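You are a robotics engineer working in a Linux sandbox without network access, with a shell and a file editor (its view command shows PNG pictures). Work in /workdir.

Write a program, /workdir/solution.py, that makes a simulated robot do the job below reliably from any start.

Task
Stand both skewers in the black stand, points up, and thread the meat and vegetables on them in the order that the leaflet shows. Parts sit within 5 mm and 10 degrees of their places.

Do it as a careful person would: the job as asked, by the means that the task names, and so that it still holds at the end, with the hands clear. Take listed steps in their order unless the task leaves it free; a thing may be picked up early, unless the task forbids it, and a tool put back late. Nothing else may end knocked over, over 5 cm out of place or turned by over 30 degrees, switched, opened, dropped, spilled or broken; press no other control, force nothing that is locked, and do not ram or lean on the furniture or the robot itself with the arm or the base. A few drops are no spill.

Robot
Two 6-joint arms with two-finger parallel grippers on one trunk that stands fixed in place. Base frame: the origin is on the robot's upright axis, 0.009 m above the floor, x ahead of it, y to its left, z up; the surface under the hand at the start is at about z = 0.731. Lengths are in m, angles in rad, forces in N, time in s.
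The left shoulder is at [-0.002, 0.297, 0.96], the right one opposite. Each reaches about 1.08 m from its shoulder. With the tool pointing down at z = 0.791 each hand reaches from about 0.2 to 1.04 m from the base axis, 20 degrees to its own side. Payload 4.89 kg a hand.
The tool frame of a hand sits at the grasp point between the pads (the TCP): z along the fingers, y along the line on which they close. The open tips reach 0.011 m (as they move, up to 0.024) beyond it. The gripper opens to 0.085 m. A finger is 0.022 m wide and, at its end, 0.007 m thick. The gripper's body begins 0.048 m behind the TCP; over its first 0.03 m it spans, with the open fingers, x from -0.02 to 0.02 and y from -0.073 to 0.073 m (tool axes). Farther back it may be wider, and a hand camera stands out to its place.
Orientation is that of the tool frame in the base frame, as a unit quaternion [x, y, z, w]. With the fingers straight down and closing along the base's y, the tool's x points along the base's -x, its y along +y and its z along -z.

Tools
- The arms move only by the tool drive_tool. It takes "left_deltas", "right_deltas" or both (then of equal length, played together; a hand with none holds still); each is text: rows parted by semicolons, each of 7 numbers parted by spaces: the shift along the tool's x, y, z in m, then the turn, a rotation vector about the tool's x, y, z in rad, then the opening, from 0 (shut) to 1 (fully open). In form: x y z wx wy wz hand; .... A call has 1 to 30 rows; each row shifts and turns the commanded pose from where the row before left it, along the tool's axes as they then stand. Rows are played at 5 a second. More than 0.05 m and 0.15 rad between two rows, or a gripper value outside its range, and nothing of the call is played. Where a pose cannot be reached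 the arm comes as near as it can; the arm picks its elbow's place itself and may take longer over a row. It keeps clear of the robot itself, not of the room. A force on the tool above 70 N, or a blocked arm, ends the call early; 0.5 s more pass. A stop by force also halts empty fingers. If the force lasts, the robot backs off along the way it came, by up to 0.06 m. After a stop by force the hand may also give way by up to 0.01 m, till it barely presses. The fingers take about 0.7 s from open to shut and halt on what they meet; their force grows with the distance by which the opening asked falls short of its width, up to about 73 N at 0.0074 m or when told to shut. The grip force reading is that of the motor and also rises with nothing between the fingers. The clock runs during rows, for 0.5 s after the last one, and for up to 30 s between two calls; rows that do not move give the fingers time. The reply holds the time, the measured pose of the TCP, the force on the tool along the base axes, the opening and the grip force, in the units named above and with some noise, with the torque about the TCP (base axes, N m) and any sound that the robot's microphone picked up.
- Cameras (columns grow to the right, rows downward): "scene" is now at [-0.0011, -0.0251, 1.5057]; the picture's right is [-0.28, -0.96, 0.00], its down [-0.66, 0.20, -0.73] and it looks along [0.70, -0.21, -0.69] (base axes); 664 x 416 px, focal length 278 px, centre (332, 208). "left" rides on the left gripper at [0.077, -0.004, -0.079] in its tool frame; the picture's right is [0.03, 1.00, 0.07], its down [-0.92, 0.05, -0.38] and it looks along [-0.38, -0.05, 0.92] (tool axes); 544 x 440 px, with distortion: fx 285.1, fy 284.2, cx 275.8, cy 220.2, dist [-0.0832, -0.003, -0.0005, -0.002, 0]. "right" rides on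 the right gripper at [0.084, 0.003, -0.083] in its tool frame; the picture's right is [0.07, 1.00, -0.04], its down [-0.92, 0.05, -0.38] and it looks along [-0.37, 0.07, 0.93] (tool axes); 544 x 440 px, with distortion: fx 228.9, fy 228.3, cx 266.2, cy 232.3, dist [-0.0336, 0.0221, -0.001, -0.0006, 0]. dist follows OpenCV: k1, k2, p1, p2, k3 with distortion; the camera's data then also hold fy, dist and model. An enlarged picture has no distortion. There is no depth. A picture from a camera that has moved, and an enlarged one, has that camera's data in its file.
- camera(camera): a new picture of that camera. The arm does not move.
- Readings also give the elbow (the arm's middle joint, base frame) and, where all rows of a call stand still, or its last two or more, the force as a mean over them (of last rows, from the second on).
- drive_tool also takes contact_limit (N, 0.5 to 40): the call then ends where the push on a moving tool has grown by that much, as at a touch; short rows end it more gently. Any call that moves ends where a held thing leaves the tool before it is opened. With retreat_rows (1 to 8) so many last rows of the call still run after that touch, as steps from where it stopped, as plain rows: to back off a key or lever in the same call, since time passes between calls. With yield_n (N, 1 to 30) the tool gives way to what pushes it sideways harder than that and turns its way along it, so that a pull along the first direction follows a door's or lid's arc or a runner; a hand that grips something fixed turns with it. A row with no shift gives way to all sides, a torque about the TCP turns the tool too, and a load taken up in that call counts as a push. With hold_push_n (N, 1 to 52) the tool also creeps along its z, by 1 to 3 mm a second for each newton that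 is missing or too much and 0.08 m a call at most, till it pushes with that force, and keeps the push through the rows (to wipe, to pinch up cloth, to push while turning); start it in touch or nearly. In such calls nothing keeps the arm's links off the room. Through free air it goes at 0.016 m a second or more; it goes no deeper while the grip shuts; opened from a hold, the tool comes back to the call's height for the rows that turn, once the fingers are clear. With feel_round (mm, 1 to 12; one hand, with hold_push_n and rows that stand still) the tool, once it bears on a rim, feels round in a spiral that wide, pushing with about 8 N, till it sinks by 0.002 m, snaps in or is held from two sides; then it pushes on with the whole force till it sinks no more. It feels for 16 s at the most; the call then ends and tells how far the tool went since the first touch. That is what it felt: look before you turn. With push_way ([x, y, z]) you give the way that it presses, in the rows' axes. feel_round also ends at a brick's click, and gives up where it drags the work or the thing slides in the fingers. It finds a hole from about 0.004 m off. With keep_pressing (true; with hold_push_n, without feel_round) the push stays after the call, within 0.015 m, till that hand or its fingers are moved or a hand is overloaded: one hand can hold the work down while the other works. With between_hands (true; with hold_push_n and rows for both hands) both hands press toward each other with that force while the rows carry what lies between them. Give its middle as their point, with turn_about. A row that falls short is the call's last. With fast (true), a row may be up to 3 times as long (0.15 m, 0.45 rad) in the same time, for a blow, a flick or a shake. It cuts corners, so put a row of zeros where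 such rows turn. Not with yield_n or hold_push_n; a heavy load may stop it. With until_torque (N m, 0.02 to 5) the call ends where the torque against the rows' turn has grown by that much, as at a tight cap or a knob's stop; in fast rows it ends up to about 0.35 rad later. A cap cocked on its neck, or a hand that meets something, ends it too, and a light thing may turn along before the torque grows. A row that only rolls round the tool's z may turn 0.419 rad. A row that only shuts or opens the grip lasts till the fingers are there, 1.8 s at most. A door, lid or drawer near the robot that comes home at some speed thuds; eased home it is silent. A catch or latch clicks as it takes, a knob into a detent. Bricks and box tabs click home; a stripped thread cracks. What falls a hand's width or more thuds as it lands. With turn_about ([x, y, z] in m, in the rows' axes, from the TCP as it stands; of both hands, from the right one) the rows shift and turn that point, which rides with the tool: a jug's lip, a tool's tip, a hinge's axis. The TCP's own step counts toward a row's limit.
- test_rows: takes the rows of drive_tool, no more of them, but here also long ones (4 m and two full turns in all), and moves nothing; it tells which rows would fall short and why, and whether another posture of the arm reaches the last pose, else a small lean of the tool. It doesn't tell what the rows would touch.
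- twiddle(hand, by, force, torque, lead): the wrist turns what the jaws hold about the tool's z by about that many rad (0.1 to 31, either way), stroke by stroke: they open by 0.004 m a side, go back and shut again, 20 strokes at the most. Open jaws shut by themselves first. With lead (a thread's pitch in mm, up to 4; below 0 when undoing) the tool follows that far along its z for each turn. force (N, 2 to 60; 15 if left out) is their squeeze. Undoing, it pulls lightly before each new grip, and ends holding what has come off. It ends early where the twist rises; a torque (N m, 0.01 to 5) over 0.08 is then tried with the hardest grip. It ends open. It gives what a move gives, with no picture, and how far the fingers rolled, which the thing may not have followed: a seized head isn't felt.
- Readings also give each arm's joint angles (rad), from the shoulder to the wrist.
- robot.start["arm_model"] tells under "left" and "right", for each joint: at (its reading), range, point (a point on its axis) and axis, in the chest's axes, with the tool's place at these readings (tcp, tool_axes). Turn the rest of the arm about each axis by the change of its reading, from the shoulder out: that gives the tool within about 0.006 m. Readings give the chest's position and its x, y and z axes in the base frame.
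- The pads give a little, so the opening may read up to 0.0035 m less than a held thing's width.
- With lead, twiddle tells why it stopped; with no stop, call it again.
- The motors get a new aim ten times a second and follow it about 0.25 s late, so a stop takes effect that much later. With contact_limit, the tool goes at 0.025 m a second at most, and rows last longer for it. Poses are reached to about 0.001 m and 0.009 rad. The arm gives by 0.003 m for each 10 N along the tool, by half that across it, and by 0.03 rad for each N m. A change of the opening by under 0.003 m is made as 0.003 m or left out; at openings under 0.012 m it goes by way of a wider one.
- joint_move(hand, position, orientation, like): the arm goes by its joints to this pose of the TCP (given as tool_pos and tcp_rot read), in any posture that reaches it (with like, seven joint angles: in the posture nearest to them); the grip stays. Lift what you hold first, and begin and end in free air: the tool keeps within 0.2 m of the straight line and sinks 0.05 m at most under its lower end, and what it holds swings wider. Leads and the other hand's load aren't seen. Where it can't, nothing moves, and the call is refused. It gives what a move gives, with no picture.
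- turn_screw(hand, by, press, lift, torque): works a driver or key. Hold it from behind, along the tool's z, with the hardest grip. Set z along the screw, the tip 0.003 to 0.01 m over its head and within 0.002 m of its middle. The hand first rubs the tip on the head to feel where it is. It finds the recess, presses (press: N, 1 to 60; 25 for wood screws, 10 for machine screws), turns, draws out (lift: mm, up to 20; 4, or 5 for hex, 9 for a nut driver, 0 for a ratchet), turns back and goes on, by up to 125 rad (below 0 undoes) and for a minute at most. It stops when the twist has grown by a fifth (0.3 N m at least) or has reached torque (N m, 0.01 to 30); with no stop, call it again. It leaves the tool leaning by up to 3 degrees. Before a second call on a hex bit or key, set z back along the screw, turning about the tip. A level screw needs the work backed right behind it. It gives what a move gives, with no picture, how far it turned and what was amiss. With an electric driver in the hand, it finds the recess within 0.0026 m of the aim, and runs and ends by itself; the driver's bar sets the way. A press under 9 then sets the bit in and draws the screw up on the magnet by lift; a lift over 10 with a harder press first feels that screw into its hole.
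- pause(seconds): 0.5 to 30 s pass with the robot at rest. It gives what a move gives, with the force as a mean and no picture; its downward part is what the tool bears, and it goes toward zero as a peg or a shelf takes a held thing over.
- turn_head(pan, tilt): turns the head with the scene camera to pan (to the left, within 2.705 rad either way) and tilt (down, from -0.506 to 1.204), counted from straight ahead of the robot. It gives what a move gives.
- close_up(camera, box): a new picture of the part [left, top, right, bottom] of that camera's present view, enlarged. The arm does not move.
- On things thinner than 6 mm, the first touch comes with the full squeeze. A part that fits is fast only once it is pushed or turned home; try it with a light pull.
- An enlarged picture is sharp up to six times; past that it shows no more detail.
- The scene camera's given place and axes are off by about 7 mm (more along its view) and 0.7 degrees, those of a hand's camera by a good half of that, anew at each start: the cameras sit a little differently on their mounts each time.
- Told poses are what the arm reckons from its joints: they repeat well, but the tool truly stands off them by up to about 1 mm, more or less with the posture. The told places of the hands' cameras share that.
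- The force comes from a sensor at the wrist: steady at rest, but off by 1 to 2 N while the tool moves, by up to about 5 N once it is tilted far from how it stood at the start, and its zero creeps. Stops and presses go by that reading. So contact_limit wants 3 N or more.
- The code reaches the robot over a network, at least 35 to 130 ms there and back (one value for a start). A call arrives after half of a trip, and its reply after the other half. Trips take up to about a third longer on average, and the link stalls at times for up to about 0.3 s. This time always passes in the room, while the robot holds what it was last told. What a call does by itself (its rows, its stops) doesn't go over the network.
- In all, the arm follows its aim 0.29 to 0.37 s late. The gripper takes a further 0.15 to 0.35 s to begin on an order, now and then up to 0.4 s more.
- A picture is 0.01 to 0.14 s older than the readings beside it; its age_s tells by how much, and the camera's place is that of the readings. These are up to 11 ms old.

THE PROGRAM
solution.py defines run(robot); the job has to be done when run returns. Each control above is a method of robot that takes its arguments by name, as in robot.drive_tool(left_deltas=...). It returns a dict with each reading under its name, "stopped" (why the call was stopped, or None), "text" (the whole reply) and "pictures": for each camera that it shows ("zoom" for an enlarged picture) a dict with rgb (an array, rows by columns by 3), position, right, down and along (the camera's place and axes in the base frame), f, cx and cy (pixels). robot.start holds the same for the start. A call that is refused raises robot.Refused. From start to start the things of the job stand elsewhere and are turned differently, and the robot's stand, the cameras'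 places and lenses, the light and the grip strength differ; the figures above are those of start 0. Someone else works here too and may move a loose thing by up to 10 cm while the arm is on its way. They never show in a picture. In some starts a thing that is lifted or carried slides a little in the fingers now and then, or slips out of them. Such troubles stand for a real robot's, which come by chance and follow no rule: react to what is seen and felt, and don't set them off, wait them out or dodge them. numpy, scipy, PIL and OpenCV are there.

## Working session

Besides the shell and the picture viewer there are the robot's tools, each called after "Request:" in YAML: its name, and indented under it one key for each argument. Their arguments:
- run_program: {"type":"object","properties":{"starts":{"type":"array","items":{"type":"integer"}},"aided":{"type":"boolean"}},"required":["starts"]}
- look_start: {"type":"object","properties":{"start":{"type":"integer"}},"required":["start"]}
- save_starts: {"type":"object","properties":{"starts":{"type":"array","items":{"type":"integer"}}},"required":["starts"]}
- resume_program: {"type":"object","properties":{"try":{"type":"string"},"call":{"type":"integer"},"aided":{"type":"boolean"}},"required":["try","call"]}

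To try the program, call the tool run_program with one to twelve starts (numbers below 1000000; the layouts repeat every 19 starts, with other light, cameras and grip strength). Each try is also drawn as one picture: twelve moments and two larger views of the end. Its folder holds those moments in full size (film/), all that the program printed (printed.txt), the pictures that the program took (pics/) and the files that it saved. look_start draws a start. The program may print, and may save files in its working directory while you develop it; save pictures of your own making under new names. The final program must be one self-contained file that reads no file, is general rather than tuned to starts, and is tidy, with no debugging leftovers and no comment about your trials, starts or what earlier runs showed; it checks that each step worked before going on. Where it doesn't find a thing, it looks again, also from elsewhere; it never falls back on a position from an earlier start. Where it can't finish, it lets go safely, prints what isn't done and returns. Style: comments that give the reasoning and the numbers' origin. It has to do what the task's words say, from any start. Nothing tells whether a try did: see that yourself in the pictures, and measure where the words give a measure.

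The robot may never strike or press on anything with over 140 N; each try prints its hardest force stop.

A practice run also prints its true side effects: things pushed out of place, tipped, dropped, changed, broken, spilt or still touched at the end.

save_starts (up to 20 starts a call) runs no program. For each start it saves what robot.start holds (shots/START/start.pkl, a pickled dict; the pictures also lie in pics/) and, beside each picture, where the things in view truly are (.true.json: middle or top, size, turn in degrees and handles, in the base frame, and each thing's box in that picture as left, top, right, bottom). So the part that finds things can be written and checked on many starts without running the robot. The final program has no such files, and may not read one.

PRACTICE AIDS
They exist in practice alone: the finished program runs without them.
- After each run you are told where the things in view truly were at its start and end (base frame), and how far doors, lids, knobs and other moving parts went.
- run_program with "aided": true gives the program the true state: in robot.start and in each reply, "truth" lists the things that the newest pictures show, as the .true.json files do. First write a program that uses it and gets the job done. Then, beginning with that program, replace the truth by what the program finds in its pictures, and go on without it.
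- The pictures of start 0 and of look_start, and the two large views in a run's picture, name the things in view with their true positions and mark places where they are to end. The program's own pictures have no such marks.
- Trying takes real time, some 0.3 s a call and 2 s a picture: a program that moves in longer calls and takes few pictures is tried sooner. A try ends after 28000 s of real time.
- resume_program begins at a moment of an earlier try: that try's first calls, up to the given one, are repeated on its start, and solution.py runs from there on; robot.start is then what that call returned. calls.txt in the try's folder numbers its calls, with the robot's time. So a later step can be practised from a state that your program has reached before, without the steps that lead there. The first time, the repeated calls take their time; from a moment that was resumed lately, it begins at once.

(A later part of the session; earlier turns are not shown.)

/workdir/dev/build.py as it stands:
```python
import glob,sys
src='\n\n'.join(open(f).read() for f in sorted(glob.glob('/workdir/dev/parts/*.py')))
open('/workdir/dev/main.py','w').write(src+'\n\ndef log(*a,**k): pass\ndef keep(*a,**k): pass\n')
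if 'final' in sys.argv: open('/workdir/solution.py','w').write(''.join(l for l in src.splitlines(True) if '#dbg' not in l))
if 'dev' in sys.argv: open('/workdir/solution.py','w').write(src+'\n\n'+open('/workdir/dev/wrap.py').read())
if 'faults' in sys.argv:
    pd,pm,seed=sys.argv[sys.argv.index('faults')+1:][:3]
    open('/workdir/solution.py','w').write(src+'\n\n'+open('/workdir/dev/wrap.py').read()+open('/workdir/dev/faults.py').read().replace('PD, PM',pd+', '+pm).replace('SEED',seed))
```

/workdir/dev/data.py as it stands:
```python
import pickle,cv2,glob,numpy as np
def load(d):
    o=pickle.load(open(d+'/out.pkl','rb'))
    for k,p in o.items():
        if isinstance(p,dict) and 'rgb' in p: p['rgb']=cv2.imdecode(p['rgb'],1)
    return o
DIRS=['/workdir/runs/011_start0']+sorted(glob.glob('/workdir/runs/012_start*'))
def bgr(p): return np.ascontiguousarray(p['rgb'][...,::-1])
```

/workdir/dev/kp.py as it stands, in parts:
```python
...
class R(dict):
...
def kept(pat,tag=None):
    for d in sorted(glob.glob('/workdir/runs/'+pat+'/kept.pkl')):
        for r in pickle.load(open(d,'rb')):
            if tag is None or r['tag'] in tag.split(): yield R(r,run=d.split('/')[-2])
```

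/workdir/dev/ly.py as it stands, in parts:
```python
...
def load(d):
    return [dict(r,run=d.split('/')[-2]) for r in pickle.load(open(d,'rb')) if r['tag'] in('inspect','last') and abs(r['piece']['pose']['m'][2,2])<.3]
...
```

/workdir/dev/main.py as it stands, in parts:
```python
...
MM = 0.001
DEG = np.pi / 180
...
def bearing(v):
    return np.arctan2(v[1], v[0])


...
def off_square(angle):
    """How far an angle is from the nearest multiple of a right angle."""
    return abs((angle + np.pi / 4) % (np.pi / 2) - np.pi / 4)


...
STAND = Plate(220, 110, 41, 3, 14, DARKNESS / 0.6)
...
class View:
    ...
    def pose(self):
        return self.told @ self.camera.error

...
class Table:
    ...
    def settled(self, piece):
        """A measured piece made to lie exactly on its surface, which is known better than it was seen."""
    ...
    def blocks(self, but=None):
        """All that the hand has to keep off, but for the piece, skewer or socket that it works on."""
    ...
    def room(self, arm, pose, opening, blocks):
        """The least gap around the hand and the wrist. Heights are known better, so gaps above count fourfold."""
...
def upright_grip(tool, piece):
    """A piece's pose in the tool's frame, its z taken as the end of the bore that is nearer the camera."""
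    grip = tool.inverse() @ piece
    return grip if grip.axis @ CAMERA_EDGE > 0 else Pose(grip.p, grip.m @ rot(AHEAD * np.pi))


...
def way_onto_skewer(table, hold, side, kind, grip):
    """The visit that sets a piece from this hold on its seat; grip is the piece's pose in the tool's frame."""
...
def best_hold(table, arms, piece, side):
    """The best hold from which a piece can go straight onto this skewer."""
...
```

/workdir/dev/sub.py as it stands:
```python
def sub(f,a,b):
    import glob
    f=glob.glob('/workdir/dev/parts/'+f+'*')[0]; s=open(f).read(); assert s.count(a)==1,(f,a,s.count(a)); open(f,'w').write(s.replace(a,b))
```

Request:
run_program:
  starts: [900,901,902,903,904,905,906,907,908,909,910,911]

```text
start 900: the program ran to its end; ended at 1863 s after 1379 calls; force stops 0; side effects: none; picture: runs/060_start900/film.png
truly, at the start (base frame, m): skewer stand middle [0.935, -0.131, 0.752], turned -98.0 degrees; steel skewer middle [0.68, -0.128, 0.761], turned -160.0 degrees; steel skewer middle [0.738, -0.137, 0.761], turned -180.0 degrees; red onion round middle [0.736, -0.519, 0.742], turned -67.0 degrees; lamb cube middle [0.933, -0.506, 0.758], turned 81.0 degrees; green pepper chunk middle [0.81, -0.223, 0.744], turned 171.0 degrees; lamb cube middle [0.9, 0.233, 0.758], turned -85.0 degrees; small tomato middle [0.733, -0.369, 0.75], turned -119.0 degrees; aubergine round middle [0.919, -0.608, 0.747], turned -46.0 degrees; kofte ball middle [0.769, 0.028, 0.746], turned -150.0 degrees; aubergine round middle [0.85, -0.404, 0.757], turned 18.0 degrees; kofte ball middle [0.72, 0.107, 0.746], turned 42.0 degrees; small tomato middle [0.823, 0.146, 0.76], turned -29.0 degrees; vegetable board middle [0.886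, -0.399, 0.739], turned -92.0 degrees; skewer rest middle [0.704, -0.11, 0.749], turned -88.0 degrees; meat board middle [0.903, 0.155, 0.739], turned -87.0 degrees
truly, at the end (base frame, m): skewer stand middle [0.935, -0.131, 0.752], turned -98.0 degrees; steel skewer middle [0.927, -0.186, 0.856], turned 68.0 degrees; steel skewer middle [0.943, -0.077, 0.856], turned 65.0 degrees; red onion round middle [0.944, -0.077, 0.813], turned -41.0 degrees; lamb cube middle [0.943, -0.076, 0.835], turned 174.0 degrees; green pepper chunk middle [0.943, -0.076, 0.858], turned 168.0 degrees; lamb cube middle [0.943, -0.078, 0.882], turned -97.0 degrees; small tomato middle [0.943, -0.076, 0.912], turned -104.0 degrees; aubergine round middle [0.927, -0.185, 0.868], turned -19.0 degrees; kofte ball middle [0.928, -0.186, 0.843], turned -154.0 degrees; aubergine round middle [0.928, -0.186, 0.818], turned 34.0 degrees; kofte ball middle [0.928, -0.185, 0.893], turned 18.0 degrees; small tomato middle [0.927, -0.186, 0.921], turned -52.0 degrees

start 901: the program ran to its end; ended at 1806 s after 1329 calls; force stops 0; side effects: none; picture: runs/060_start901/film.png
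truly, at the start (base frame, m): skewer stand middle [0.857, -0.078, 0.753], turned -88.0 degrees; steel skewer middle [0.689, -0.081, 0.762], turned -2.0 degrees; steel skewer middle [0.752, -0.091, 0.762], turned -173.0 degrees; red onion round middle [0.972, -0.408, 0.743], turned 29.0 degrees; lamb cube middle [0.718, 0.202, 0.749], turned 71.0 degrees; green pepper chunk middle [0.949, -0.206, 0.745], turned -110.0 degrees; lamb cube middle [0.665, 0.101, 0.749], turned -39.0 degrees; small tomato middle [0.656, -0.284, 0.751], turned 116.0 degrees; aubergine round middle [0.86, -0.56, 0.758], turned -149.0 degrees; kofte ball middle [0.888, 0.26, 0.757], turned -100.0 degrees; aubergine round middle [0.832, -0.369, 0.758], turned 94.0 degrees; kofte ball middle [0.831, 0.333, 0.747], turned -19.0 degrees; small tomato middle [0.763, -0.321, 0.761], turned 20.0 degrees; vegetable board middle [0.809, -0.435, 0.74], turned -95.0 degrees; skewer rest middle [0.713, -0.059, 0.75], turned -94.0 degrees
truly, at the end (base frame, m): skewer stand middle [0.857, -0.078, 0.753], turned -88.0 degrees; steel skewer middle [0.855, -0.023, 0.857], turned 78.0 degrees; steel skewer middle [0.859, -0.133, 0.857], turned 67.0 degrees; red onion round middle [0.854, -0.022, 0.814], turned 66.0 degrees; lamb cube middle [0.854, -0.023, 0.884], turned 94.0 degrees; green pepper chunk middle [0.854, -0.022, 0.86], turned -85.0 degrees; lamb cube middle [0.854, -0.022, 0.836], turned -88.0 degrees; small tomato middle [0.856, -0.022, 0.914], turned 132.0 degrees; aubergine round middle [0.858, -0.133, 0.869], turned -117.0 degrees; kofte ball middle [0.858, -0.134, 0.844], turned -113.0 degrees; aubergine round middle [0.859, -0.133, 0.819], turned 146.0 degrees; kofte ball middle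 [0.859, -0.132, 0.894], turned -32.0 degrees; small tomato middle [0.86, -0.132, 0.922], turned 32.0 degrees

start 902: the program ran to its end; ended at 2031 s after 1464 calls; force stops 0; side effects: none; picture: runs/060_start902/film.png
truly, at the start (base frame, m): 
truly, at the end (base frame, m): skewer stand middle [0.837, -0.251, 0.751], turned -86.0 degrees; steel skewer middle [0.833, -0.196, 0.855], turned 66.0 degrees; steel skewer middle [0.841, -0.305, 0.855], turned 60.0 degrees; red onion round middle [0.831, -0.196, 0.812], turned 44.0 degrees; lamb cube middle [0.833, -0.197, 0.881], turned -177.0 degrees; green pepper chunk middle [0.834, -0.197, 0.858], turned 95.0 degrees; lamb cube middle [0.833, -0.197, 0.834], turned -86.0 degrees; small tomato middle [0.833, -0.197, 0.911], turned 69.0 degrees; aubergine round middle [0.841, -0.305, 0.817], turned 43.0 degrees; kofte ball middle [0.84, -0.306, 0.842], turned 56.0 degrees; aubergine round middle [0.84, -0.305, 0.867], turned -134.0 degrees; kofte ball middle [0.842, -0.306, 0.892], turned 157.0 degrees; small tomato middle [0.842, -0.306, 0.92], turned 165.0 degrees

start 903: the program ran to its end; ended at 1876 s after 1296 calls; force stops 0; side effects: none; picture: runs/060_start903/film.png
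truly, at the start (base frame, m): skewer stand middle [0.884, -0.179, 0.754], turned 84.0 degrees; steel skewer middle [0.709, -0.188, 0.763], turned -175.0 degrees; steel skewer middle [0.762, -0.196, 0.763], turned 171.0 degrees; red onion round middle [0.976, -0.553, 0.744], turned -117.0 degrees; lamb cube middle [0.687, -0.009, 0.75], turned 3.0 degrees; green pepper chunk middle [0.891, -0.36, 0.756], turned -155.0 degrees; lamb cube middle [0.729, 0.133, 0.75], turned 73.0 degrees; small tomato middle [0.701, -0.367, 0.752], turned 171.0 degrees; aubergine round middle [0.832, -0.476, 0.759], turned -135.0 degrees; kofte ball middle [0.881, 0.026, 0.758], turned 13.0 degrees; aubergine round middle [0.74, -0.565, 0.759], turned 138.0 degrees; kofte ball middle [0.808, 0.273, 0.748], turned 16.0 degrees; small tomato middle [0.775, -0.421, 0.762], turned 166.0 degrees; vegetable board middle [0.832, -0.473, 0.741], turned -96.0 degrees; skewer rest middle [0.739, -0.163, 0.751], turned -90.0 degrees
truly, at the end (base frame, m): skewer stand middle [0.884, -0.179, 0.754], turned 84.0 degrees; steel skewer middle [0.89, -0.124, 0.858], turned 72.0 degrees; steel skewer middle [0.878, -0.233, 0.858], turned 65.0 degrees; red onion round middle [0.891, -0.124, 0.815], turned -88.0 degrees; lamb cube middle [0.891, -0.125, 0.837], turned -6.0 degrees; green pepper chunk middle [0.891, -0.124, 0.861], turned 173.0 degrees; lamb cube middle [0.891, -0.124, 0.885], turned 86.0 degrees; small tomato middle [0.891, -0.124, 0.915], turned -169.0 degrees; aubergine round middle [0.877, -0.233, 0.82], turned -116.0 degrees; kofte ball middle [0.879, -0.233, 0.895], turned -3.0 degrees; aubergine round middle [0.879, -0.234, 0.87], turned 162.0 degrees; kofte ball middle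 [0.877, -0.233, 0.845], turned -20.0 degrees; small tomato middle [0.879, -0.234, 0.923], turned 180.0 degrees

start 904: the program ran to its end; ended at 1997 s after 1478 calls; force stops 0; side effects: none; picture: runs/060_start904/film.png
truly, at the start (base frame, m): skewer stand middle [0.872, -0.002, 0.762], turned -75.0 degrees; steel skewer middle [0.66, -0.064, 0.771], turned -160.0 degrees; steel skewer middle [0.718, -0.049, 0.771], turned -160.0 degrees; red onion round middle [0.693, -0.223, 0.752], turned 72.0 degrees; lamb cube middle [0.946, 0.333, 0.758], turned 93.0 degrees; green pepper chunk middle [0.738, -0.27, 0.76], turned 74.0 degrees; lamb cube middle [0.674, 0.126, 0.758], turned -137.0 degrees; small tomato middle [0.984, -0.215, 0.76], turned 22.0 degrees; aubergine round middle [0.859, -0.362, 0.767], turned 17.0 degrees; kofte ball middle [0.706, 0.308, 0.761], turned 75.0 degrees; aubergine round middle [0.704, -0.502, 0.757], turned 53.0 degrees; kofte ball middle [0.775, 0.367, 0.761], turned -47.0 degrees; small tomato middle [0.679, -0.301, 0.76], turned 39.0 degrees; skewer rest middle [0.683, -0.033, 0.759], turned -75.0 degrees
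truly, at the end (base frame, m): skewer stand middle [0.871, -0.002, 0.762], turned -75.0 degrees; steel skewer middle [0.857, 0.051, 0.866], turned 78.0 degrees; steel skewer middle [0.886, -0.055, 0.866], turned 77.0 degrees; red onion round middle [0.856, 0.051, 0.823], turned 113.0 degrees; lamb cube middle [0.858, 0.052, 0.844], turned 112.0 degrees; green pepper chunk middle [0.857, 0.051, 0.868], turned -81.0 degrees; lamb cube middle [0.857, 0.051, 0.892], turned -164.0 degrees; small tomato middle [0.887, -0.054, 0.93], turned 37.0 degrees; aubergine round middle [0.885, -0.056, 0.828], turned 42.0 degrees; kofte ball middle [0.887, -0.055, 0.852], turned -142.0 degrees; aubergine round middle [0.887, -0.054, 0.877], turned 84.0 degrees; kofte ball middle [0.887, -0.055, 0.902], turned -112.0 degrees; small tomato middle [0.858, 0.051, 0.922], turned 79.0 degrees

start 905: the program ran to its end; ended at 1788 s after 1358 calls; force stops 0; side effects: none; picture: runs/060_start905/film.png
truly, at the start (base frame, m): skewer stand middle [0.896, -0.089, 0.761], turned -102.0 degrees; steel skewer middle [0.669, -0.128, 0.77], turned -168.0 degrees; steel skewer middle [0.739, -0.122, 0.77], turned -132.0 degrees; red onion round middle [0.732, -0.396, 0.751], turned -57.0 degrees; lamb cube middle [0.862, 0.342, 0.757], turned -163.0 degrees; green pepper chunk middle [0.829, -0.603, 0.753], turned 59.0 degrees; lamb cube middle [0.79, -0.005, 0.757], turned 99.0 degrees; small tomato middle [0.694, -0.305, 0.759], turned 154.0 degrees; aubergine round middle [0.974, -0.278, 0.756], turned -70.0 degrees; kofte ball middle [0.963, 0.127, 0.755], turned 127.0 degrees; aubergine round middle [0.898, -0.347, 0.766], turned -62.0 degrees; kofte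 ball middle [0.738, 0.255, 0.755], turned 120.0 degrees; small tomato middle [0.852, -0.269, 0.769], turned -45.0 degrees; vegetable board middle [0.872, -0.393, 0.748], turned -80.0 degrees; skewer rest middle [0.696, -0.1, 0.758], turned -83.0 degrees
truly, at the end (base frame, m): skewer stand middle [0.896, -0.089, 0.761], turned -102.0 degrees; steel skewer middle [0.908, -0.035, 0.865], turned 72.0 degrees; steel skewer middle [0.885, -0.142, 0.865], turned 71.0 degrees; red onion round middle [0.909, -0.035, 0.821], turned -44.0 degrees; lamb cube middle [0.908, -0.034, 0.891], turned 173.0 degrees; green pepper chunk middle [0.908, -0.034, 0.867], turned 79.0 degrees; lamb cube middle [0.908, -0.036, 0.843], turned 80.0 degrees; small tomato middle [0.909, -0.034, 0.921], turned 158.0 degrees; aubergine round middle [0.886, -0.142, 0.876], turned -72.0 degrees; kofte ball middle [0.886, -0.142, 0.901], turned 111.0 degrees; aubergine round middle [0.884, -0.142, 0.827], turned -50.0 degrees; kofte ball middle [0.884, -0.142, 0.851], turned 104.0 degrees; small tomato middle [0.885, -0.142, 0.929], turned -42.0 degrees

start 906: the program ran to its end; ended at 2215 s after 1608 calls; force stops 0; side effects: none; picture: runs/060_start906/film.png
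truly, at the start (base frame, m): skewer stand middle [0.878, -0.087, 0.754], turned -101.0 degrees; steel skewer middle [0.693, -0.093, 0.763], turned -169.0 degrees; steel skewer middle [0.752, -0.088, 0.763], turned -169.0 degrees; red onion round middle [0.694, -0.386, 0.744], turned 98.0 degrees; lamb cube middle [0.821, 0.078, 0.76], turned 74.0 degrees; green pepper chunk middle [0.838, -0.311, 0.756], turned 103.0 degrees; lamb cube middle [0.94, 0.351, 0.75], turned 170.0 degrees; small tomato middle [0.975, -0.281, 0.752], turned 83.0 degrees; aubergine round middle [0.905, -0.306, 0.759], turned -100.0 degrees; kofte ball middle [0.704, 0.136, 0.758], turned 168.0 degrees; aubergine round middle [0.873, -0.576, 0.749], turned 162.0 degrees; kofte ball middle [0.773, 0.372, 0.748], turned -130.0 degrees; small tomato middle [0.688, -0.279, 0.752], turned 161.0 degrees; skewer rest middle [0.72, -0.066, 0.751], turned -85.0 degrees; vegetable board middle [0.88, -0.376, 0.741], turned -75.0 degrees; meat board middle [0.787, 0.178, 0.741], turned -107.0 degrees
truly, at the end (base frame, m): skewer stand middle [0.878, -0.087, 0.754], turned -101.0 degrees; steel skewer middle [0.867, -0.141, 0.858], turned 70.0 degrees; steel skewer middle [0.889, -0.034, 0.858], turned 73.0 degrees; red onion round middle [0.888, -0.033, 0.815], turned 111.0 degrees; lamb cube middle [0.889, -0.033, 0.884], turned 80.0 degrees; green pepper chunk middle [0.889, -0.034, 0.861], turned 164.0 degrees; lamb cube middle [0.889, -0.034, 0.837], turned 165.0 degrees; small tomato middle [0.868, -0.141, 0.923], turned 91.0 degrees; aubergine round middle [0.866, -0.141, 0.82], turned -96.0 degrees; kofte ball middle [0.868, -0.141, 0.895], turned 142.0 degrees; aubergine round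 middle [0.868, -0.141, 0.87], turned -175.0 degrees; kofte ball middle [0.867, -0.142, 0.845], turned -166.0 degrees; small tomato middle [0.889, -0.033, 0.914], turned 165.0 degrees

start 907: the program ran to its end; ended at 1648 s after 1188 calls; force stops 0; side effects: none; picture: runs/060_start907/film.png
truly, at the start (base frame, m): skewer stand middle [0.911, -0.098, 0.757], turned -82.0 degrees; steel skewer middle [0.699, -0.029, 0.766], turned -160.0 degrees; steel skewer middle [0.744, -0.041, 0.766], turned -171.0 degrees; red onion round middle [0.694, -0.314, 0.747], turned -47.0 degrees; lamb cube middle [0.815, 0.069, 0.753], turned -11.0 degrees; green pepper chunk middle [0.7, -0.555, 0.749], turned 154.0 degrees; lamb cube middle [0.782, -0.403, 0.763], turned 2.0 degrees; small tomato middle [0.849, 0.296, 0.765], turned 90.0 degrees; aubergine round middle [0.924, -0.404, 0.762], turned -21.0 degrees; kofte ball middle [0.631, -0.035, 0.751], turned 92.0 degrees; aubergine round middle [0.669, -0.476, 0.752], turned 67.0 degrees; kofte ball middle [0.8, 0.222, 0.761], turned 130.0 degrees; small tomato middle [0.7, -0.25, 0.755], turned -173.0 degrees; skewer rest middle [0.72, -0.008, 0.754], turned -92.0 degrees; meat board middle [0.845, 0.233, 0.744], turned -93.0 degrees
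truly, at the end (base frame, m): skewer stand middle [0.911, -0.098, 0.757], turned -82.0 degrees; steel skewer middle [0.919, -0.152, 0.861], turned 70.0 degrees; steel skewer middle [0.903, -0.044, 0.861], turned 72.0 degrees; red onion round middle [0.904, -0.043, 0.818], turned -43.0 degrees; lamb cube middle [0.902, -0.043, 0.887], turned 9.0 degrees; green pepper chunk middle [0.903, -0.042, 0.864], turned -172.0 degrees; lamb cube middle [0.903, -0.044, 0.84], turned 9.0 degrees; small tomato middle [0.919, -0.152, 0.926], turned 63.0 degrees; aubergine round middle [0.918, -0.151, 0.823], turned 2.0 degrees; kofte ball middle [0.919, -0.152, 0.848], turned 81.0 degrees; aubergine round middle [0.92, -0.152, 0.873], turned 95.0 degrees; kofte ball middle [0.919, -0.151, 0.898], turned 108.0 degrees; small tomato middle [0.903, -0.043, 0.917], turned -155.0 degrees

start 908: the program ran to its end; ended at 1940 s after 1420 calls; force stops 0; side effects: none; picture: runs/060_start908/film.png
truly, at the start (base frame, m): skewer stand middle [0.879, -0.196, 0.755], turned -93.0 degrees; steel skewer middle [0.628, -0.305, 0.764], turned 165.0 degrees; steel skewer middle [0.693, -0.308, 0.764], turned -179.0 degrees; red onion round middle [0.804, 0.167, 0.755], turned 160.0 degrees; lamb cube middle [0.616, 0.01, 0.751], turned -170.0 degrees; green pepper chunk middle [0.66, -0.451, 0.747], turned 90.0 degrees; lamb cube middle [0.683, 0.02, 0.751], turned 77.0 degrees; small tomato middle [0.642, -0.562, 0.753], turned -65.0 degrees; aubergine round middle [0.883, -0.636, 0.76], turned -134.0 degrees; kofte ball middle [0.997, 0.041, 0.749], turned -80.0 degrees; aubergine round middle [0.908, -0.568, 0.76], turned 39.0 degrees; kofte ball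 middle [0.807, -0.464, 0.759], turned -177.0 degrees; small tomato middle [0.963, -0.364, 0.753], turned -5.0 degrees; skewer rest middle [0.665, -0.281, 0.752], turned -95.0 degrees; meat board middle [0.875, 0.088, 0.742], turned -91.0 degrees; vegetable board middle [0.854, -0.556, 0.742], turned -105.0 degrees
truly, at the end (base frame, m): skewer stand middle [0.879, -0.196, 0.755], turned -93.0 degrees; steel skewer middle [0.883, -0.141, 0.859], turned 71.0 degrees; steel skewer middle [0.876, -0.251, 0.859], turned 64.0 degrees; red onion round middle [0.882, -0.141, 0.816], turned 141.0 degrees; lamb cube middle [0.884, -0.142, 0.885], turned 177.0 degrees; green pepper chunk middle [0.882, -0.141, 0.861], turned 91.0 degrees; lamb cube middle [0.883, -0.141, 0.838], turned 88.0 degrees; small tomato middle [0.877, -0.251, 0.923], turned -28.0 degrees; aubergine round middle [0.877, -0.251, 0.87], turned -107.0 degrees; kofte ball middle [0.877, -0.252, 0.895], turned -103.0 degrees; aubergine round middle [0.876, -0.252, 0.82], turned 66.0 degrees; kofte ball middle [0.877, -0.251, 0.845], turned -160.0 degrees; small tomato middle [0.883, -0.141, 0.915], turned 6.0 degrees

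start 909: the program ran to its end; ended at 1964 s after 1446 calls; force stops 0; side effects: none; picture: runs/060_start909/film.png
truly, at the start (base frame, m): skewer stand middle [0.911, -0.069, 0.76], turned -74.0 degrees; steel skewer middle [0.716, -0.134, 0.769], turned -141.0 degrees; steel skewer middle [0.769, -0.096, 0.769], turned -147.0 degrees; red onion round middle [0.714, -0.287, 0.75], turned 34.0 degrees; lamb cube middle [0.661, 0.046, 0.756], turned 55.0 degrees; green pepper chunk middle [0.808, 0.153, 0.762], turned -138.0 degrees; lamb cube middle [0.848, -0.378, 0.766], turned -75.0 degrees; small tomato middle [1.026, -0.436, 0.758], turned -103.0 degrees; aubergine round middle [0.691, -0.372, 0.755], turned 19.0 degrees; kofte ball middle [0.729, 0.059, 0.754], turned -78.0 degrees; aubergine round middle [0.905, -0.516, 0.765], turned -45.0 degrees; kofte ball middle [0.789, 0.226, 0.764], turned -151.0 degrees; small tomato middle [0.75, -0.55, 0.758], turned 41.0 degrees; skewer rest middle [0.731, -0.088, 0.757], turned -63.0 degrees; meat board middle [0.812, 0.184, 0.747], turned -93.0 degrees
truly, at the end (base frame, m): skewer stand middle [0.911, -0.069, 0.76], turned -74.0 degrees; steel skewer middle [0.897, -0.016, 0.864], turned 73.0 degrees; steel skewer middle [0.927, -0.122, 0.864], turned 67.0 degrees; red onion round middle [0.897, -0.016, 0.821], turned 55.0 degrees; lamb cube middle [0.895, -0.016, 0.843], turned 19.0 degrees; green pepper chunk middle [0.896, -0.017, 0.867], turned -165.0 degrees; lamb cube middle [0.897, -0.015, 0.891], turned -67.0 degrees; small tomato middle [0.897, -0.015, 0.921], turned -77.0 degrees; aubergine round middle [0.926, -0.123, 0.876], turned 36.0 degrees; kofte ball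 middle [0.926, -0.122, 0.851], turned -133.0 degrees; aubergine round middle [0.927, -0.122, 0.826], turned -19.0 degrees; kofte ball middle [0.928, -0.121, 0.901], turned -177.0 degrees; small tomato middle [0.927, -0.122, 0.929], turned 66.0 degrees

start 910: the program ran to its end; ended at 1794 s after 1220 calls; force stops 0; side effects: none; picture: runs/060_start910/film.png
truly, at the start (base frame, m): skewer stand middle [0.888, -0.199, 0.752], turned 96.0 degrees; steel skewer middle [0.689, -0.135, 0.761], turned -172.0 degrees; steel skewer middle [0.74, -0.141, 0.761], turned -178.0 degrees; red onion round middle [0.91, -0.541, 0.752], turned -160.0 degrees; lamb cube middle [0.734, -0.428, 0.758], turned 47.0 degrees; green pepper chunk middle [0.954, 0.062, 0.754], turned -147.0 degrees; lamb cube middle [0.869, 0.11, 0.758], turned -105.0 degrees; small tomato middle [0.913, -0.398, 0.752], turned -155.0 degrees; aubergine round middle [0.777, -0.64, 0.757], turned -19.0 degrees; kofte ball middle [0.663, 0.044, 0.746], turned 164.0 degrees; aubergine round middle [0.66, -0.417, 0.747], turned 39.0 degrees; kofte ball middle [0.889, -0.023, 0.746], turned -3.0 degrees; small tomato middle [0.627, -0.297, 0.75], turned -131.0 degrees; vegetable board middle [0.825, -0.5, 0.739], turned -77.0 degrees; skewer rest middle [0.711, -0.115, 0.749], turned -93.0 degrees; meat board middle [0.875, 0.109, 0.739], turned -78.0 degrees
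truly, at the end (base frame, m): skewer stand middle [0.888, -0.199, 0.752], turned 96.0 degrees; steel skewer middle [0.882, -0.144, 0.856], turned 70.0 degrees; steel skewer middle [0.894, -0.254, 0.856], turned 64.0 degrees; red onion round middle [0.882, -0.143, 0.813], turned -128.0 degrees; lamb cube middle [0.883, -0.144, 0.883], turned 94.0 degrees; green pepper chunk middle [0.883, -0.143, 0.859], turned -175.0 degrees; lamb cube middle [0.882, -0.144, 0.835], turned -85.0 degrees; small tomato middle [0.895, -0.253, 0.921], turned -154.0 degrees; aubergine round middle [0.894, -0.253, 0.868], turned 13.0 degrees; kofte ball middle [0.895, -0.253, 0.893], turned 135.0 degrees; aubergine round middle [0.892, -0.254, 0.818], turned 50.0 degrees; kofte ball middle [0.893, -0.255, 0.843], turned 35.0 degrees; small tomato middle [0.882, -0.145, 0.913], turned -122.0 degrees

start 911: the program ran to its end; ended at 1988 s after 1492 calls; force stops 0; side effects: none; picture: runs/060_start911/film.png
truly, at the start (base frame, m): skewer stand middle [0.876, -0.257, 0.753], turned -85.0 degrees; steel skewer middle [0.704, -0.252, 0.762], turned 180.0 degrees; steel skewer middle [0.764, -0.257, 0.762], turned 180.0 degrees; red onion round middle [0.946, -0.704, 0.743], turned 77.0 degrees; lamb cube middle [0.67, -0.015, 0.749], turned 124.0 degrees; green pepper chunk middle [0.992, -0.368, 0.745], turned -9.0 degrees; lamb cube middle [0.772, 0.123, 0.749], turned 170.0 degrees; small tomato middle [0.714, -0.761, 0.751], turned -43.0 degrees; aubergine round middle [0.812, -0.432, 0.758], turned 46.0 degrees; kofte ball middle [0.811, -0.018, 0.757], turned 169.0 degrees; kofte ball middle [0.706, -0.085, 0.747], turned -27.0 degrees; small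 tomato middle [0.841, -0.5, 0.761], turned 65.0 degrees; meat board middle [0.895, 0.028, 0.74], turned -29.0 degrees; vegetable board middle [0.794, -0.555, 0.74], turned -73.0 degrees; skewer rest middle [0.736, -0.23, 0.75], turned -96.0 degrees
truly, at the end (base frame, m): skewer stand middle [0.876, -0.257, 0.753], turned -85.0 degrees; steel skewer middle [0.871, -0.202, 0.857], turned 67.0 degrees; steel skewer middle [0.881, -0.312, 0.857], turned 59.0 degrees; red onion round middle [0.871, -0.203, 0.814], turned 117.0 degrees; lamb cube middle [0.871, -0.202, 0.836], turned 106.0 degrees; green pepper chunk middle [0.87, -0.203, 0.86], turned 5.0 degrees; lamb cube middle [0.872, -0.202, 0.884], turned 179.0 degrees; small tomato middle [0.872, -0.201, 0.914], turned 7.0 degrees; aubergine round middle [0.88, -0.311, 0.819], turned 51.0 degrees; kofte ball middle [0.882, -0.312, 0.894], turned 144.0 degrees; aubergine round middle [0.882, -0.311, 0.869], turned -6.0 degrees; kofte ball middle [0.88, -0.311, 0.844], turned -92.0 degrees; small tomato middle [0.882, -0.311, 0.922], turned 80.0 degrees
```

```bash
cd /workdir/dev; cat > sp.py <<'E'
from kp import *
import os,main
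if not os.path.exists('sp.pkl'):
    C=[]
    for d in sorted(sum([glob.glob('../runs/%s_*'%p) for p in('039','045','046','047','048','057','059')],[])):
        K=pickle.load(open(d+'/kept.pkl','rb'))
        for i,r in enumerate(K):
            if r['tag']=='last' and r['piece']['kind'] in('lamb','pepper') and K[i+1]['tag']=='sight':
                S=[]
                for x in K[i+1:]:
                    if x['tag']=='survey': break
                    if x['tag']=='sight': S.append(x)
                C.append(dict(run=d.split('/')[-1],last=r,sights=S))
    pickle.dump(C,open('sp.pkl','wb'))
C=pickle.load(open('sp.pkl','rb'))
w=lambda a:(a+45)%90-45
def tyaw(v,kind,p):
    c=[t for t in v['truth'] or [] if kind in t['name'] and np.linalg.norm(p-t['centre'])<.015 and not t['tilt']>6]
    return c[0]['yaw'] if c else np.nan
if __name__=='__main__':
    A=[]
    for c in C:
        l,s=c['last'],c['sights'][0]; k=s['kind']; y=lambda p:bearing(p['m'][:,0])/DEG
        h=bearing(s['tool']['m'][:,1])/DEG
        A.append((k=='lamb',int(c['run'].split('start')[1]),w(y(l['pose'])-h),w(tyaw(l['view'],k,l['pose']['p'])-y(l['pose'])),w(tyaw(s['view'],k,s['pose']['p'])-tyaw(l['view'],k,l['pose']['p'])),w(y(s['pose'])-y(l['pose']))))
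    A=np.array(A)
    for lamb in 1,0:
        B=A[(A[:,0]==lamb)&np.isfinite(A).all(1)]; tot=B[:,3]+B[:,4]
        print('lamb' if lamb else 'pepper',len(B),'plan err',B[:,3].std().round(1),np.abs(B[:,3]).max().round(1),'turn',B[:,4].std().round(1),np.abs(B[:,4]).max(),[(g,(tot-g*B[:,5]).std().round(1).item(),np.abs(tot-g*B[:,5]).max().round(1).item()) for g in(0,.5,.75,1)])
        for b in B[np.abs(B[:,4])>3]: print('   start %d askew %.0f planerr %.1f turn %.0f picture %.1f'%tuple(b[1:]))
    for b in A[(A[:,0]==1)&np.isin(A[:,1]%19,(16,18))&~np.isfinite(A[:,3])]: print('start %d askew %.0f picture %.1f'%(b[1],b[2],b[5]))
E
python sp.py
```

```text
lamb 60 plan err 1.2 3.5 turn 1.1 4.0 [(0, 1.5, 5.7), (0.5, 1.3, 3.6), (0.75, 1.4, 3.8), (1, 1.7, 4.3)]
   start 505 askew -20 planerr 1.7 turn 4 picture 4.7
   start 512 askew 10 planerr -0.7 turn -4 picture -5.3
pepper 29 plan err 1.5 4.9 turn 0.4 1.0 [(0, 1.4, 4.9), (0.5, 1.2, 3.5), (0.75, 1.5, 4.7), (1, 1.9, 5.9)]
start 605 askew -10 picture 4.1
start 605 askew 0 picture 2.0
start 607 askew -10 picture 3.4
start 607 askew 10 picture -2.0
start 814 askew -0 picture 1.1
start 814 askew -10 picture 3.5
start 816 askew -10 picture 0.7
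start 816 askew 10 picture -3.0
```

```bash
cd /workdir/dev; cat > sp2.py <<'E'
from sp import *
St={}
out=[]
for c in C:
    if c['run'][:3]<'047' or len(c['sights'])<4: continue
    if c['run'] not in St: St[c['run']]=[r for r in pickle.load(open('../runs/%s/kept.pkl'%c['run'],'rb')) if r['tag']=='stand'][-1]['stand']
    y=lambda m:bearing(m[:,0])/DEG; n=y(St[c['run']]['m']); s=c['sights'][-1]; s0=c['sights'][0]
    plan=w(y(s['tool']['m']@s['grip']['m'])-n); seen=w(y(s['pose']['m'])-n)
    st=int(c['run'].split('start')[1])
    out.append((abs(plan),abs(seen)))
    if abs(plan)>2.6 or abs(seen)>4.5 or st in(814,816,809): print(st%19,st,s['kind'],'askew %.0f planned %.1f seen %.1f heading-normal %.0f'%(w(y(c['last']['pose']['m'])-bearing(s0['tool']['m'][:,1])/DEG),plan,seen,bearing(s['tool']['m'][:,2])/DEG-n))
print(len(out),np.percentile(out,[50,90,100],axis=0).round(1).T)
E
python sp2.py
```

```text
11 600 pepper askew 0 planned 3.6 seen 7.5 heading-normal 20
12 601 lamb askew -0 planned 4.7 seen 4.1 heading-normal 5
16 605 lamb askew -10 planned 7.0 seen 9.1 heading-normal 15
18 607 lamb askew -10 planned 6.9 seen 8.6 heading-normal 15
3 611 lamb askew 0 planned -4.4 seen -4.2 heading-normal -5
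5 613 lamb askew 28 planned -5.3 seen -6.0 heading-normal -35
5 613 pepper askew -30 planned -2.0 seen -4.9 heading-normal 30
6 614 lamb askew 10 planned -5.1 seen -5.5 heading-normal -15
7 615 pepper askew 0 planned -2.2 seen -4.6 heading-normal 0
9 617 lamb askew 10 planned -3.4 seen -7.1 heading-normal -10
12 620 lamb askew 0 planned 4.9 seen 4.4 heading-normal 6
3 801 lamb askew 0 planned -4.6 seen -4.5 heading-normal -5
5 803 lamb askew 28 planned -4.8 seen -4.7 heading-normal -35
6 804 lamb askew 10 planned -3.7 seen -2.3 heading-normal -15
7 805 lamb askew -10 planned -3.1 seen -1.2 heading-normal 5
11 809 lamb askew -20 planned 1.9 seen 3.8 heading-normal 20
11 809 pepper askew -0 planned 1.7 seen -1.6 heading-normal 5
11 809 lamb askew -0 planned -0.2 seen -0.1 heading-normal -0
12 810 lamb askew -0 planned 4.3 seen 3.8 heading-normal 5
14 812 lamb askew 0 planned -5.4 seen -6.2 heading-normal -5
16 814 lamb askew -0 planned 0.7 seen 1.2 heading-normal 0
16 814 pepper askew 0 planned 0.0 seen 0.1 heading-normal -0
16 814 lamb askew -10 planned 6.4 seen 8.2 heading-normal 15
18 816 lamb askew -10 planned 5.5 seen 5.8 heading-normal 15
18 816 pepper askew 30 planned -1.9 seen -4.1 heading-normal 60
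18 816 lamb askew 10 planned -1.5 seen -3.0 heading-normal -10
3 820 lamb askew 0 planned -4.7 seen -4.6 heading-normal -5
140 [[0.9 3.8 7. ]
 [1.7 4.4 9.1]]
```

```bash
cd /workdir/dev; cat > yw2.py <<'E'
from kp import *
from pl1 import arms
import os,main,sys
C=[R(r) for r in pickle.load(open('yw.pkl','rb'))]
last=None;t0=time.time();Y=[]
for r in sorted(C,key=lambda r:r['run']%19):
    p=r.table.settled(r.piece)
    if not p.kind.square: continue
    if r['run']!=last: print(); print(r['run']%19,end=' '); last=r['run']
    h=best_hold(r.table,arms,p,0)
    if not h: print('[detour]',end=' '); continue
    g=upright_grip(h.pose,p.pose); w=way_onto_skewer(r.table,h,0,p.kind,g); n=bearing(r.table.plates[STAND].m[:,0])
    y=((bearing((w.pose@g).m[:,0])-n)/DEG+45)%90-45; hd=(bearing(w.pose.axis)-n)/DEG; Y.append(abs(y))
    print('[%s%s a%.0f y%.0f h%.0f r%.0f/%.0f%s]'%(p.kind.name[0],h.arm.name[0],off_square(bearing(g.m[1]))/DEG,y,hd,min(r.table.room(h.arm,h.pose,h.opening,r.table.blocks(but=p))/MM,9),min(r.table.room(w.arm,w.pose,w.opening,r.table.blocks(but=0))/MM,9),' W' if w.winding!=h.winding else ''),end=' ')
print('\n',round(time.time()-t0),np.percentile(Y,[50,90,100]).round(1))
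E
python build.py; python yw2.py
python - <<'E'
from sub import sub
sub('70','itertools.product((0, np.pi), range(0, 360, 10))','itertools.product((0, np.pi), range(0, 360, 5 if kind.square else 10))')
E
python build.py; python yw2.py
```

```text
0 [lr a0 y0 h-0 r9/9] [pr a40 y0 h-40 r9/9] [ll a0 y-0 h0 r9/9] 
1 [lr a0 y0 h0 r9/9] [pr a0 y-0 h-0 r9/9] [ll a0 y0 h0 r9/9 W] 
2 [lr a10 y0 h-10 r9/9] [pr a20 y-0 h20 r9/9] [ll a0 y0 h0 r9/9] 
3 [ll a10 y0 h-80 r9/9] [pl a0 y-0 h0 r9/9] [lr a0 y-5 h-5 r9/9] 
4 [lr a0 y-0 h-0 r9/9] [pr a0 y0 h0 r9/9] [lr a0 y0 h0 r9/9] 
5 [lr a0 y0 h0 r9/9] [pr a30 y-0 h30 r9/9] [ll a30 y-5 h-35 r8/9] [ll a20 y0 h20 r2/9] 
6 [ll a10 y-5 h-15 r9/9] [pr a0 y0 h0 r9/9] [ll a10 y0 h10 r9/9] [ll a10 y0 h10 r9/9] [ll a10 y0 h10 r9/9] 
7 [lr a10 y0 h10 r9/9] [pr a0 y0 h0 r9/9] [ll a10 y0 h10 r9/9] 
8 [ll a0 y0 h-0 r9/9] [pr a30 y0 h60 r9/8] [lr a0 y0 h0 r9/9] 
9 [ll a10 y0 h-10 r9/9] [pr a20 y0 h20 r9/9] [lr a10 y-0 h-10 r9/9] 
10 [lr a0 y0 h0 r9/9] [pr a30 y0 h30 r9/9] [lr a0 y-0 h0 r9/9] 
11 [ll a20 y0 h20 r9/9] [pl a0 y0 h0 r7/9 W] [ll a0 y0 h0 r9/9] 
12 [lr a0 y0 h0 r9/9] [pr a10 y0 h-10 r9/9] [ll a0 y5 h5 r9/9] 
13 [ll a20 y0 h-20 r9/9] [pr a0 y-0 h-0 r9/9] [lr a0 y0 h0 r9/9] 
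14 [lr a20 y0 h20 r9/9] [pr a10 y0 h-10 r9/9] [ll a10 y-0 h10 r9/9] 
15 [lr a0 y0 h-0 r9/9] [pr a30 y0 h-30 r9/9] [lr a0 y0 h0 r9/9] 
16 [lr a10 y5 h15 r9/9] [pl a0 y0 h0 r9/9] [ll a0 y-0 h-0 r9/9] 
17 [lr a10 y-0 h-10 r9/9] [pl a10 y-0 h-10 r9/9] [lr a10 y0 h-10 r9/9] 
18 [lr a10 y5 h15 r9/9] [pr a40 y0 h40 r8/8] [lr a10 y0 h-10 r9/9] 
 45 [0.  0.5 5. ]

0 [lr a0 y0 h-0 r9/9] [pr a35 y0 h-35 r7/9] [ll a0 y-0 h0 r9/9] 
1 [lr a0 y0 h0 r9/9] [pr a0 y-0 h-0 r9/9] [ll a0 y0 h0 r9/9 W] 
2 [lr a10 y0 h-10 r9/9] [pr a15 y-0 h15 r9/9] [ll a0 y0 h0 r9/9] 
3 [ll a10 y0 h-80 r9/9] [pr a5 y0 h-5 r9/9] [lr a5 y0 h-5 r9/9] 
4 [lr a0 y-0 h-0 r9/9] [pr a0 y0 h0 r9/9] [lr a0 y0 h0 r9/9] 
5 [lr a0 y0 h0 r9/9] [pr a25 y-0 h25 r9/9] [ll a15 y-0 h15 r4/9] [ll a5 y0 h-5 r9/9 W] 
6 [ll a15 y-0 h-15 r9/9] [pr a0 y0 h0 r9/9] [ll a10 y0 h10 r9/9] [ll a10 y0 h10 r9/9] [ll a10 y0 h10 r9/9] 
7 [lr a15 y0 h-15 r9/9] [pr a0 y0 h0 r9/9] [ll a5 y-0 h5 r9/9] 
8 [ll a0 y0 h-0 r9/9] [pr a35 y0 h55 r9/9] [lr a0 y0 h0 r9/9] 
9 [ll a5 y-0 h-5 r9/9] [pr a15 y0 h15 r9/9] [lr a10 y-0 h-10 r9/9] 
10 [lr a0 y0 h0 r9/9] [pr a30 y0 h30 r9/9] [lr a0 y-0 h0 r9/9] 
11 [ll a15 y0 h15 r9/9] [pl a0 y0 h0 r7/9 W] [ll a0 y0 h0 r9/9] 
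12 [lr a0 y0 h0 r9/9] [pr a5 y0 h-5 r9/9] [ll a5 y0 h5 r9/9] 
13 [ll a20 y0 h-20 r9/9] [pr a0 y-0 h-0 r9/9] [lr a0 y0 h0 r9/9] 
14 [lr a20 y0 h20 r9/9] [pr a10 y0 h-10 r9/9] [ll a10 y-0 h10 r9/9] 
15 [lr a0 y0 h-0 r9/9] [pr a5 y-5 h-0 r9/9] [lr a0 y0 h0 r9/9] 
16 [lr a15 y0 h15 r9/9] [pl a0 y0 h0 r9/9] [ll a0 y-0 h-0 r9/9] 
17 [lr a10 y-0 h-10 r9/9] [pr a15 y-0 h15 r9/9] [lr a10 y0 h-10 r9/9] 
18 [lr a15 y0 h15 r7/9] [pr a40 y0 h40 r8/8] [lr a10 y0 h-10 r9/9] 
 76 [0. 0. 5.]
```

```bash
cd /workdir/dev; python - <<'E'
from sub import sub
sub('70','''    for flip, degrees in itertools.product((0, np.pi), range(0, 360, 5 if kind.square else 10)):
''','''    step = 5 if kind.square else 10  # how a square piece is held decides how square it can be set down
    for flip, degrees in itertools.product((0, np.pi), range(0, 360, step)):
''')
E
python build.py final; cp ../solution.py final_13b.py; cp -r parts parts_ctx13b; diff final_13a.py final_13b.py; awk 'length>120' ../solution.py | wc -l
```

```text
1121c1121,1122
<     for flip, degrees in itertools.product((0, np.pi), range(0, 360, 10)):
---
>     step = 5 if kind.square else 10  # how a square piece is held decides how square it can be set down
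>     for flip, degrees in itertools.product((0, np.pi), range(0, 360, step)):
0
```

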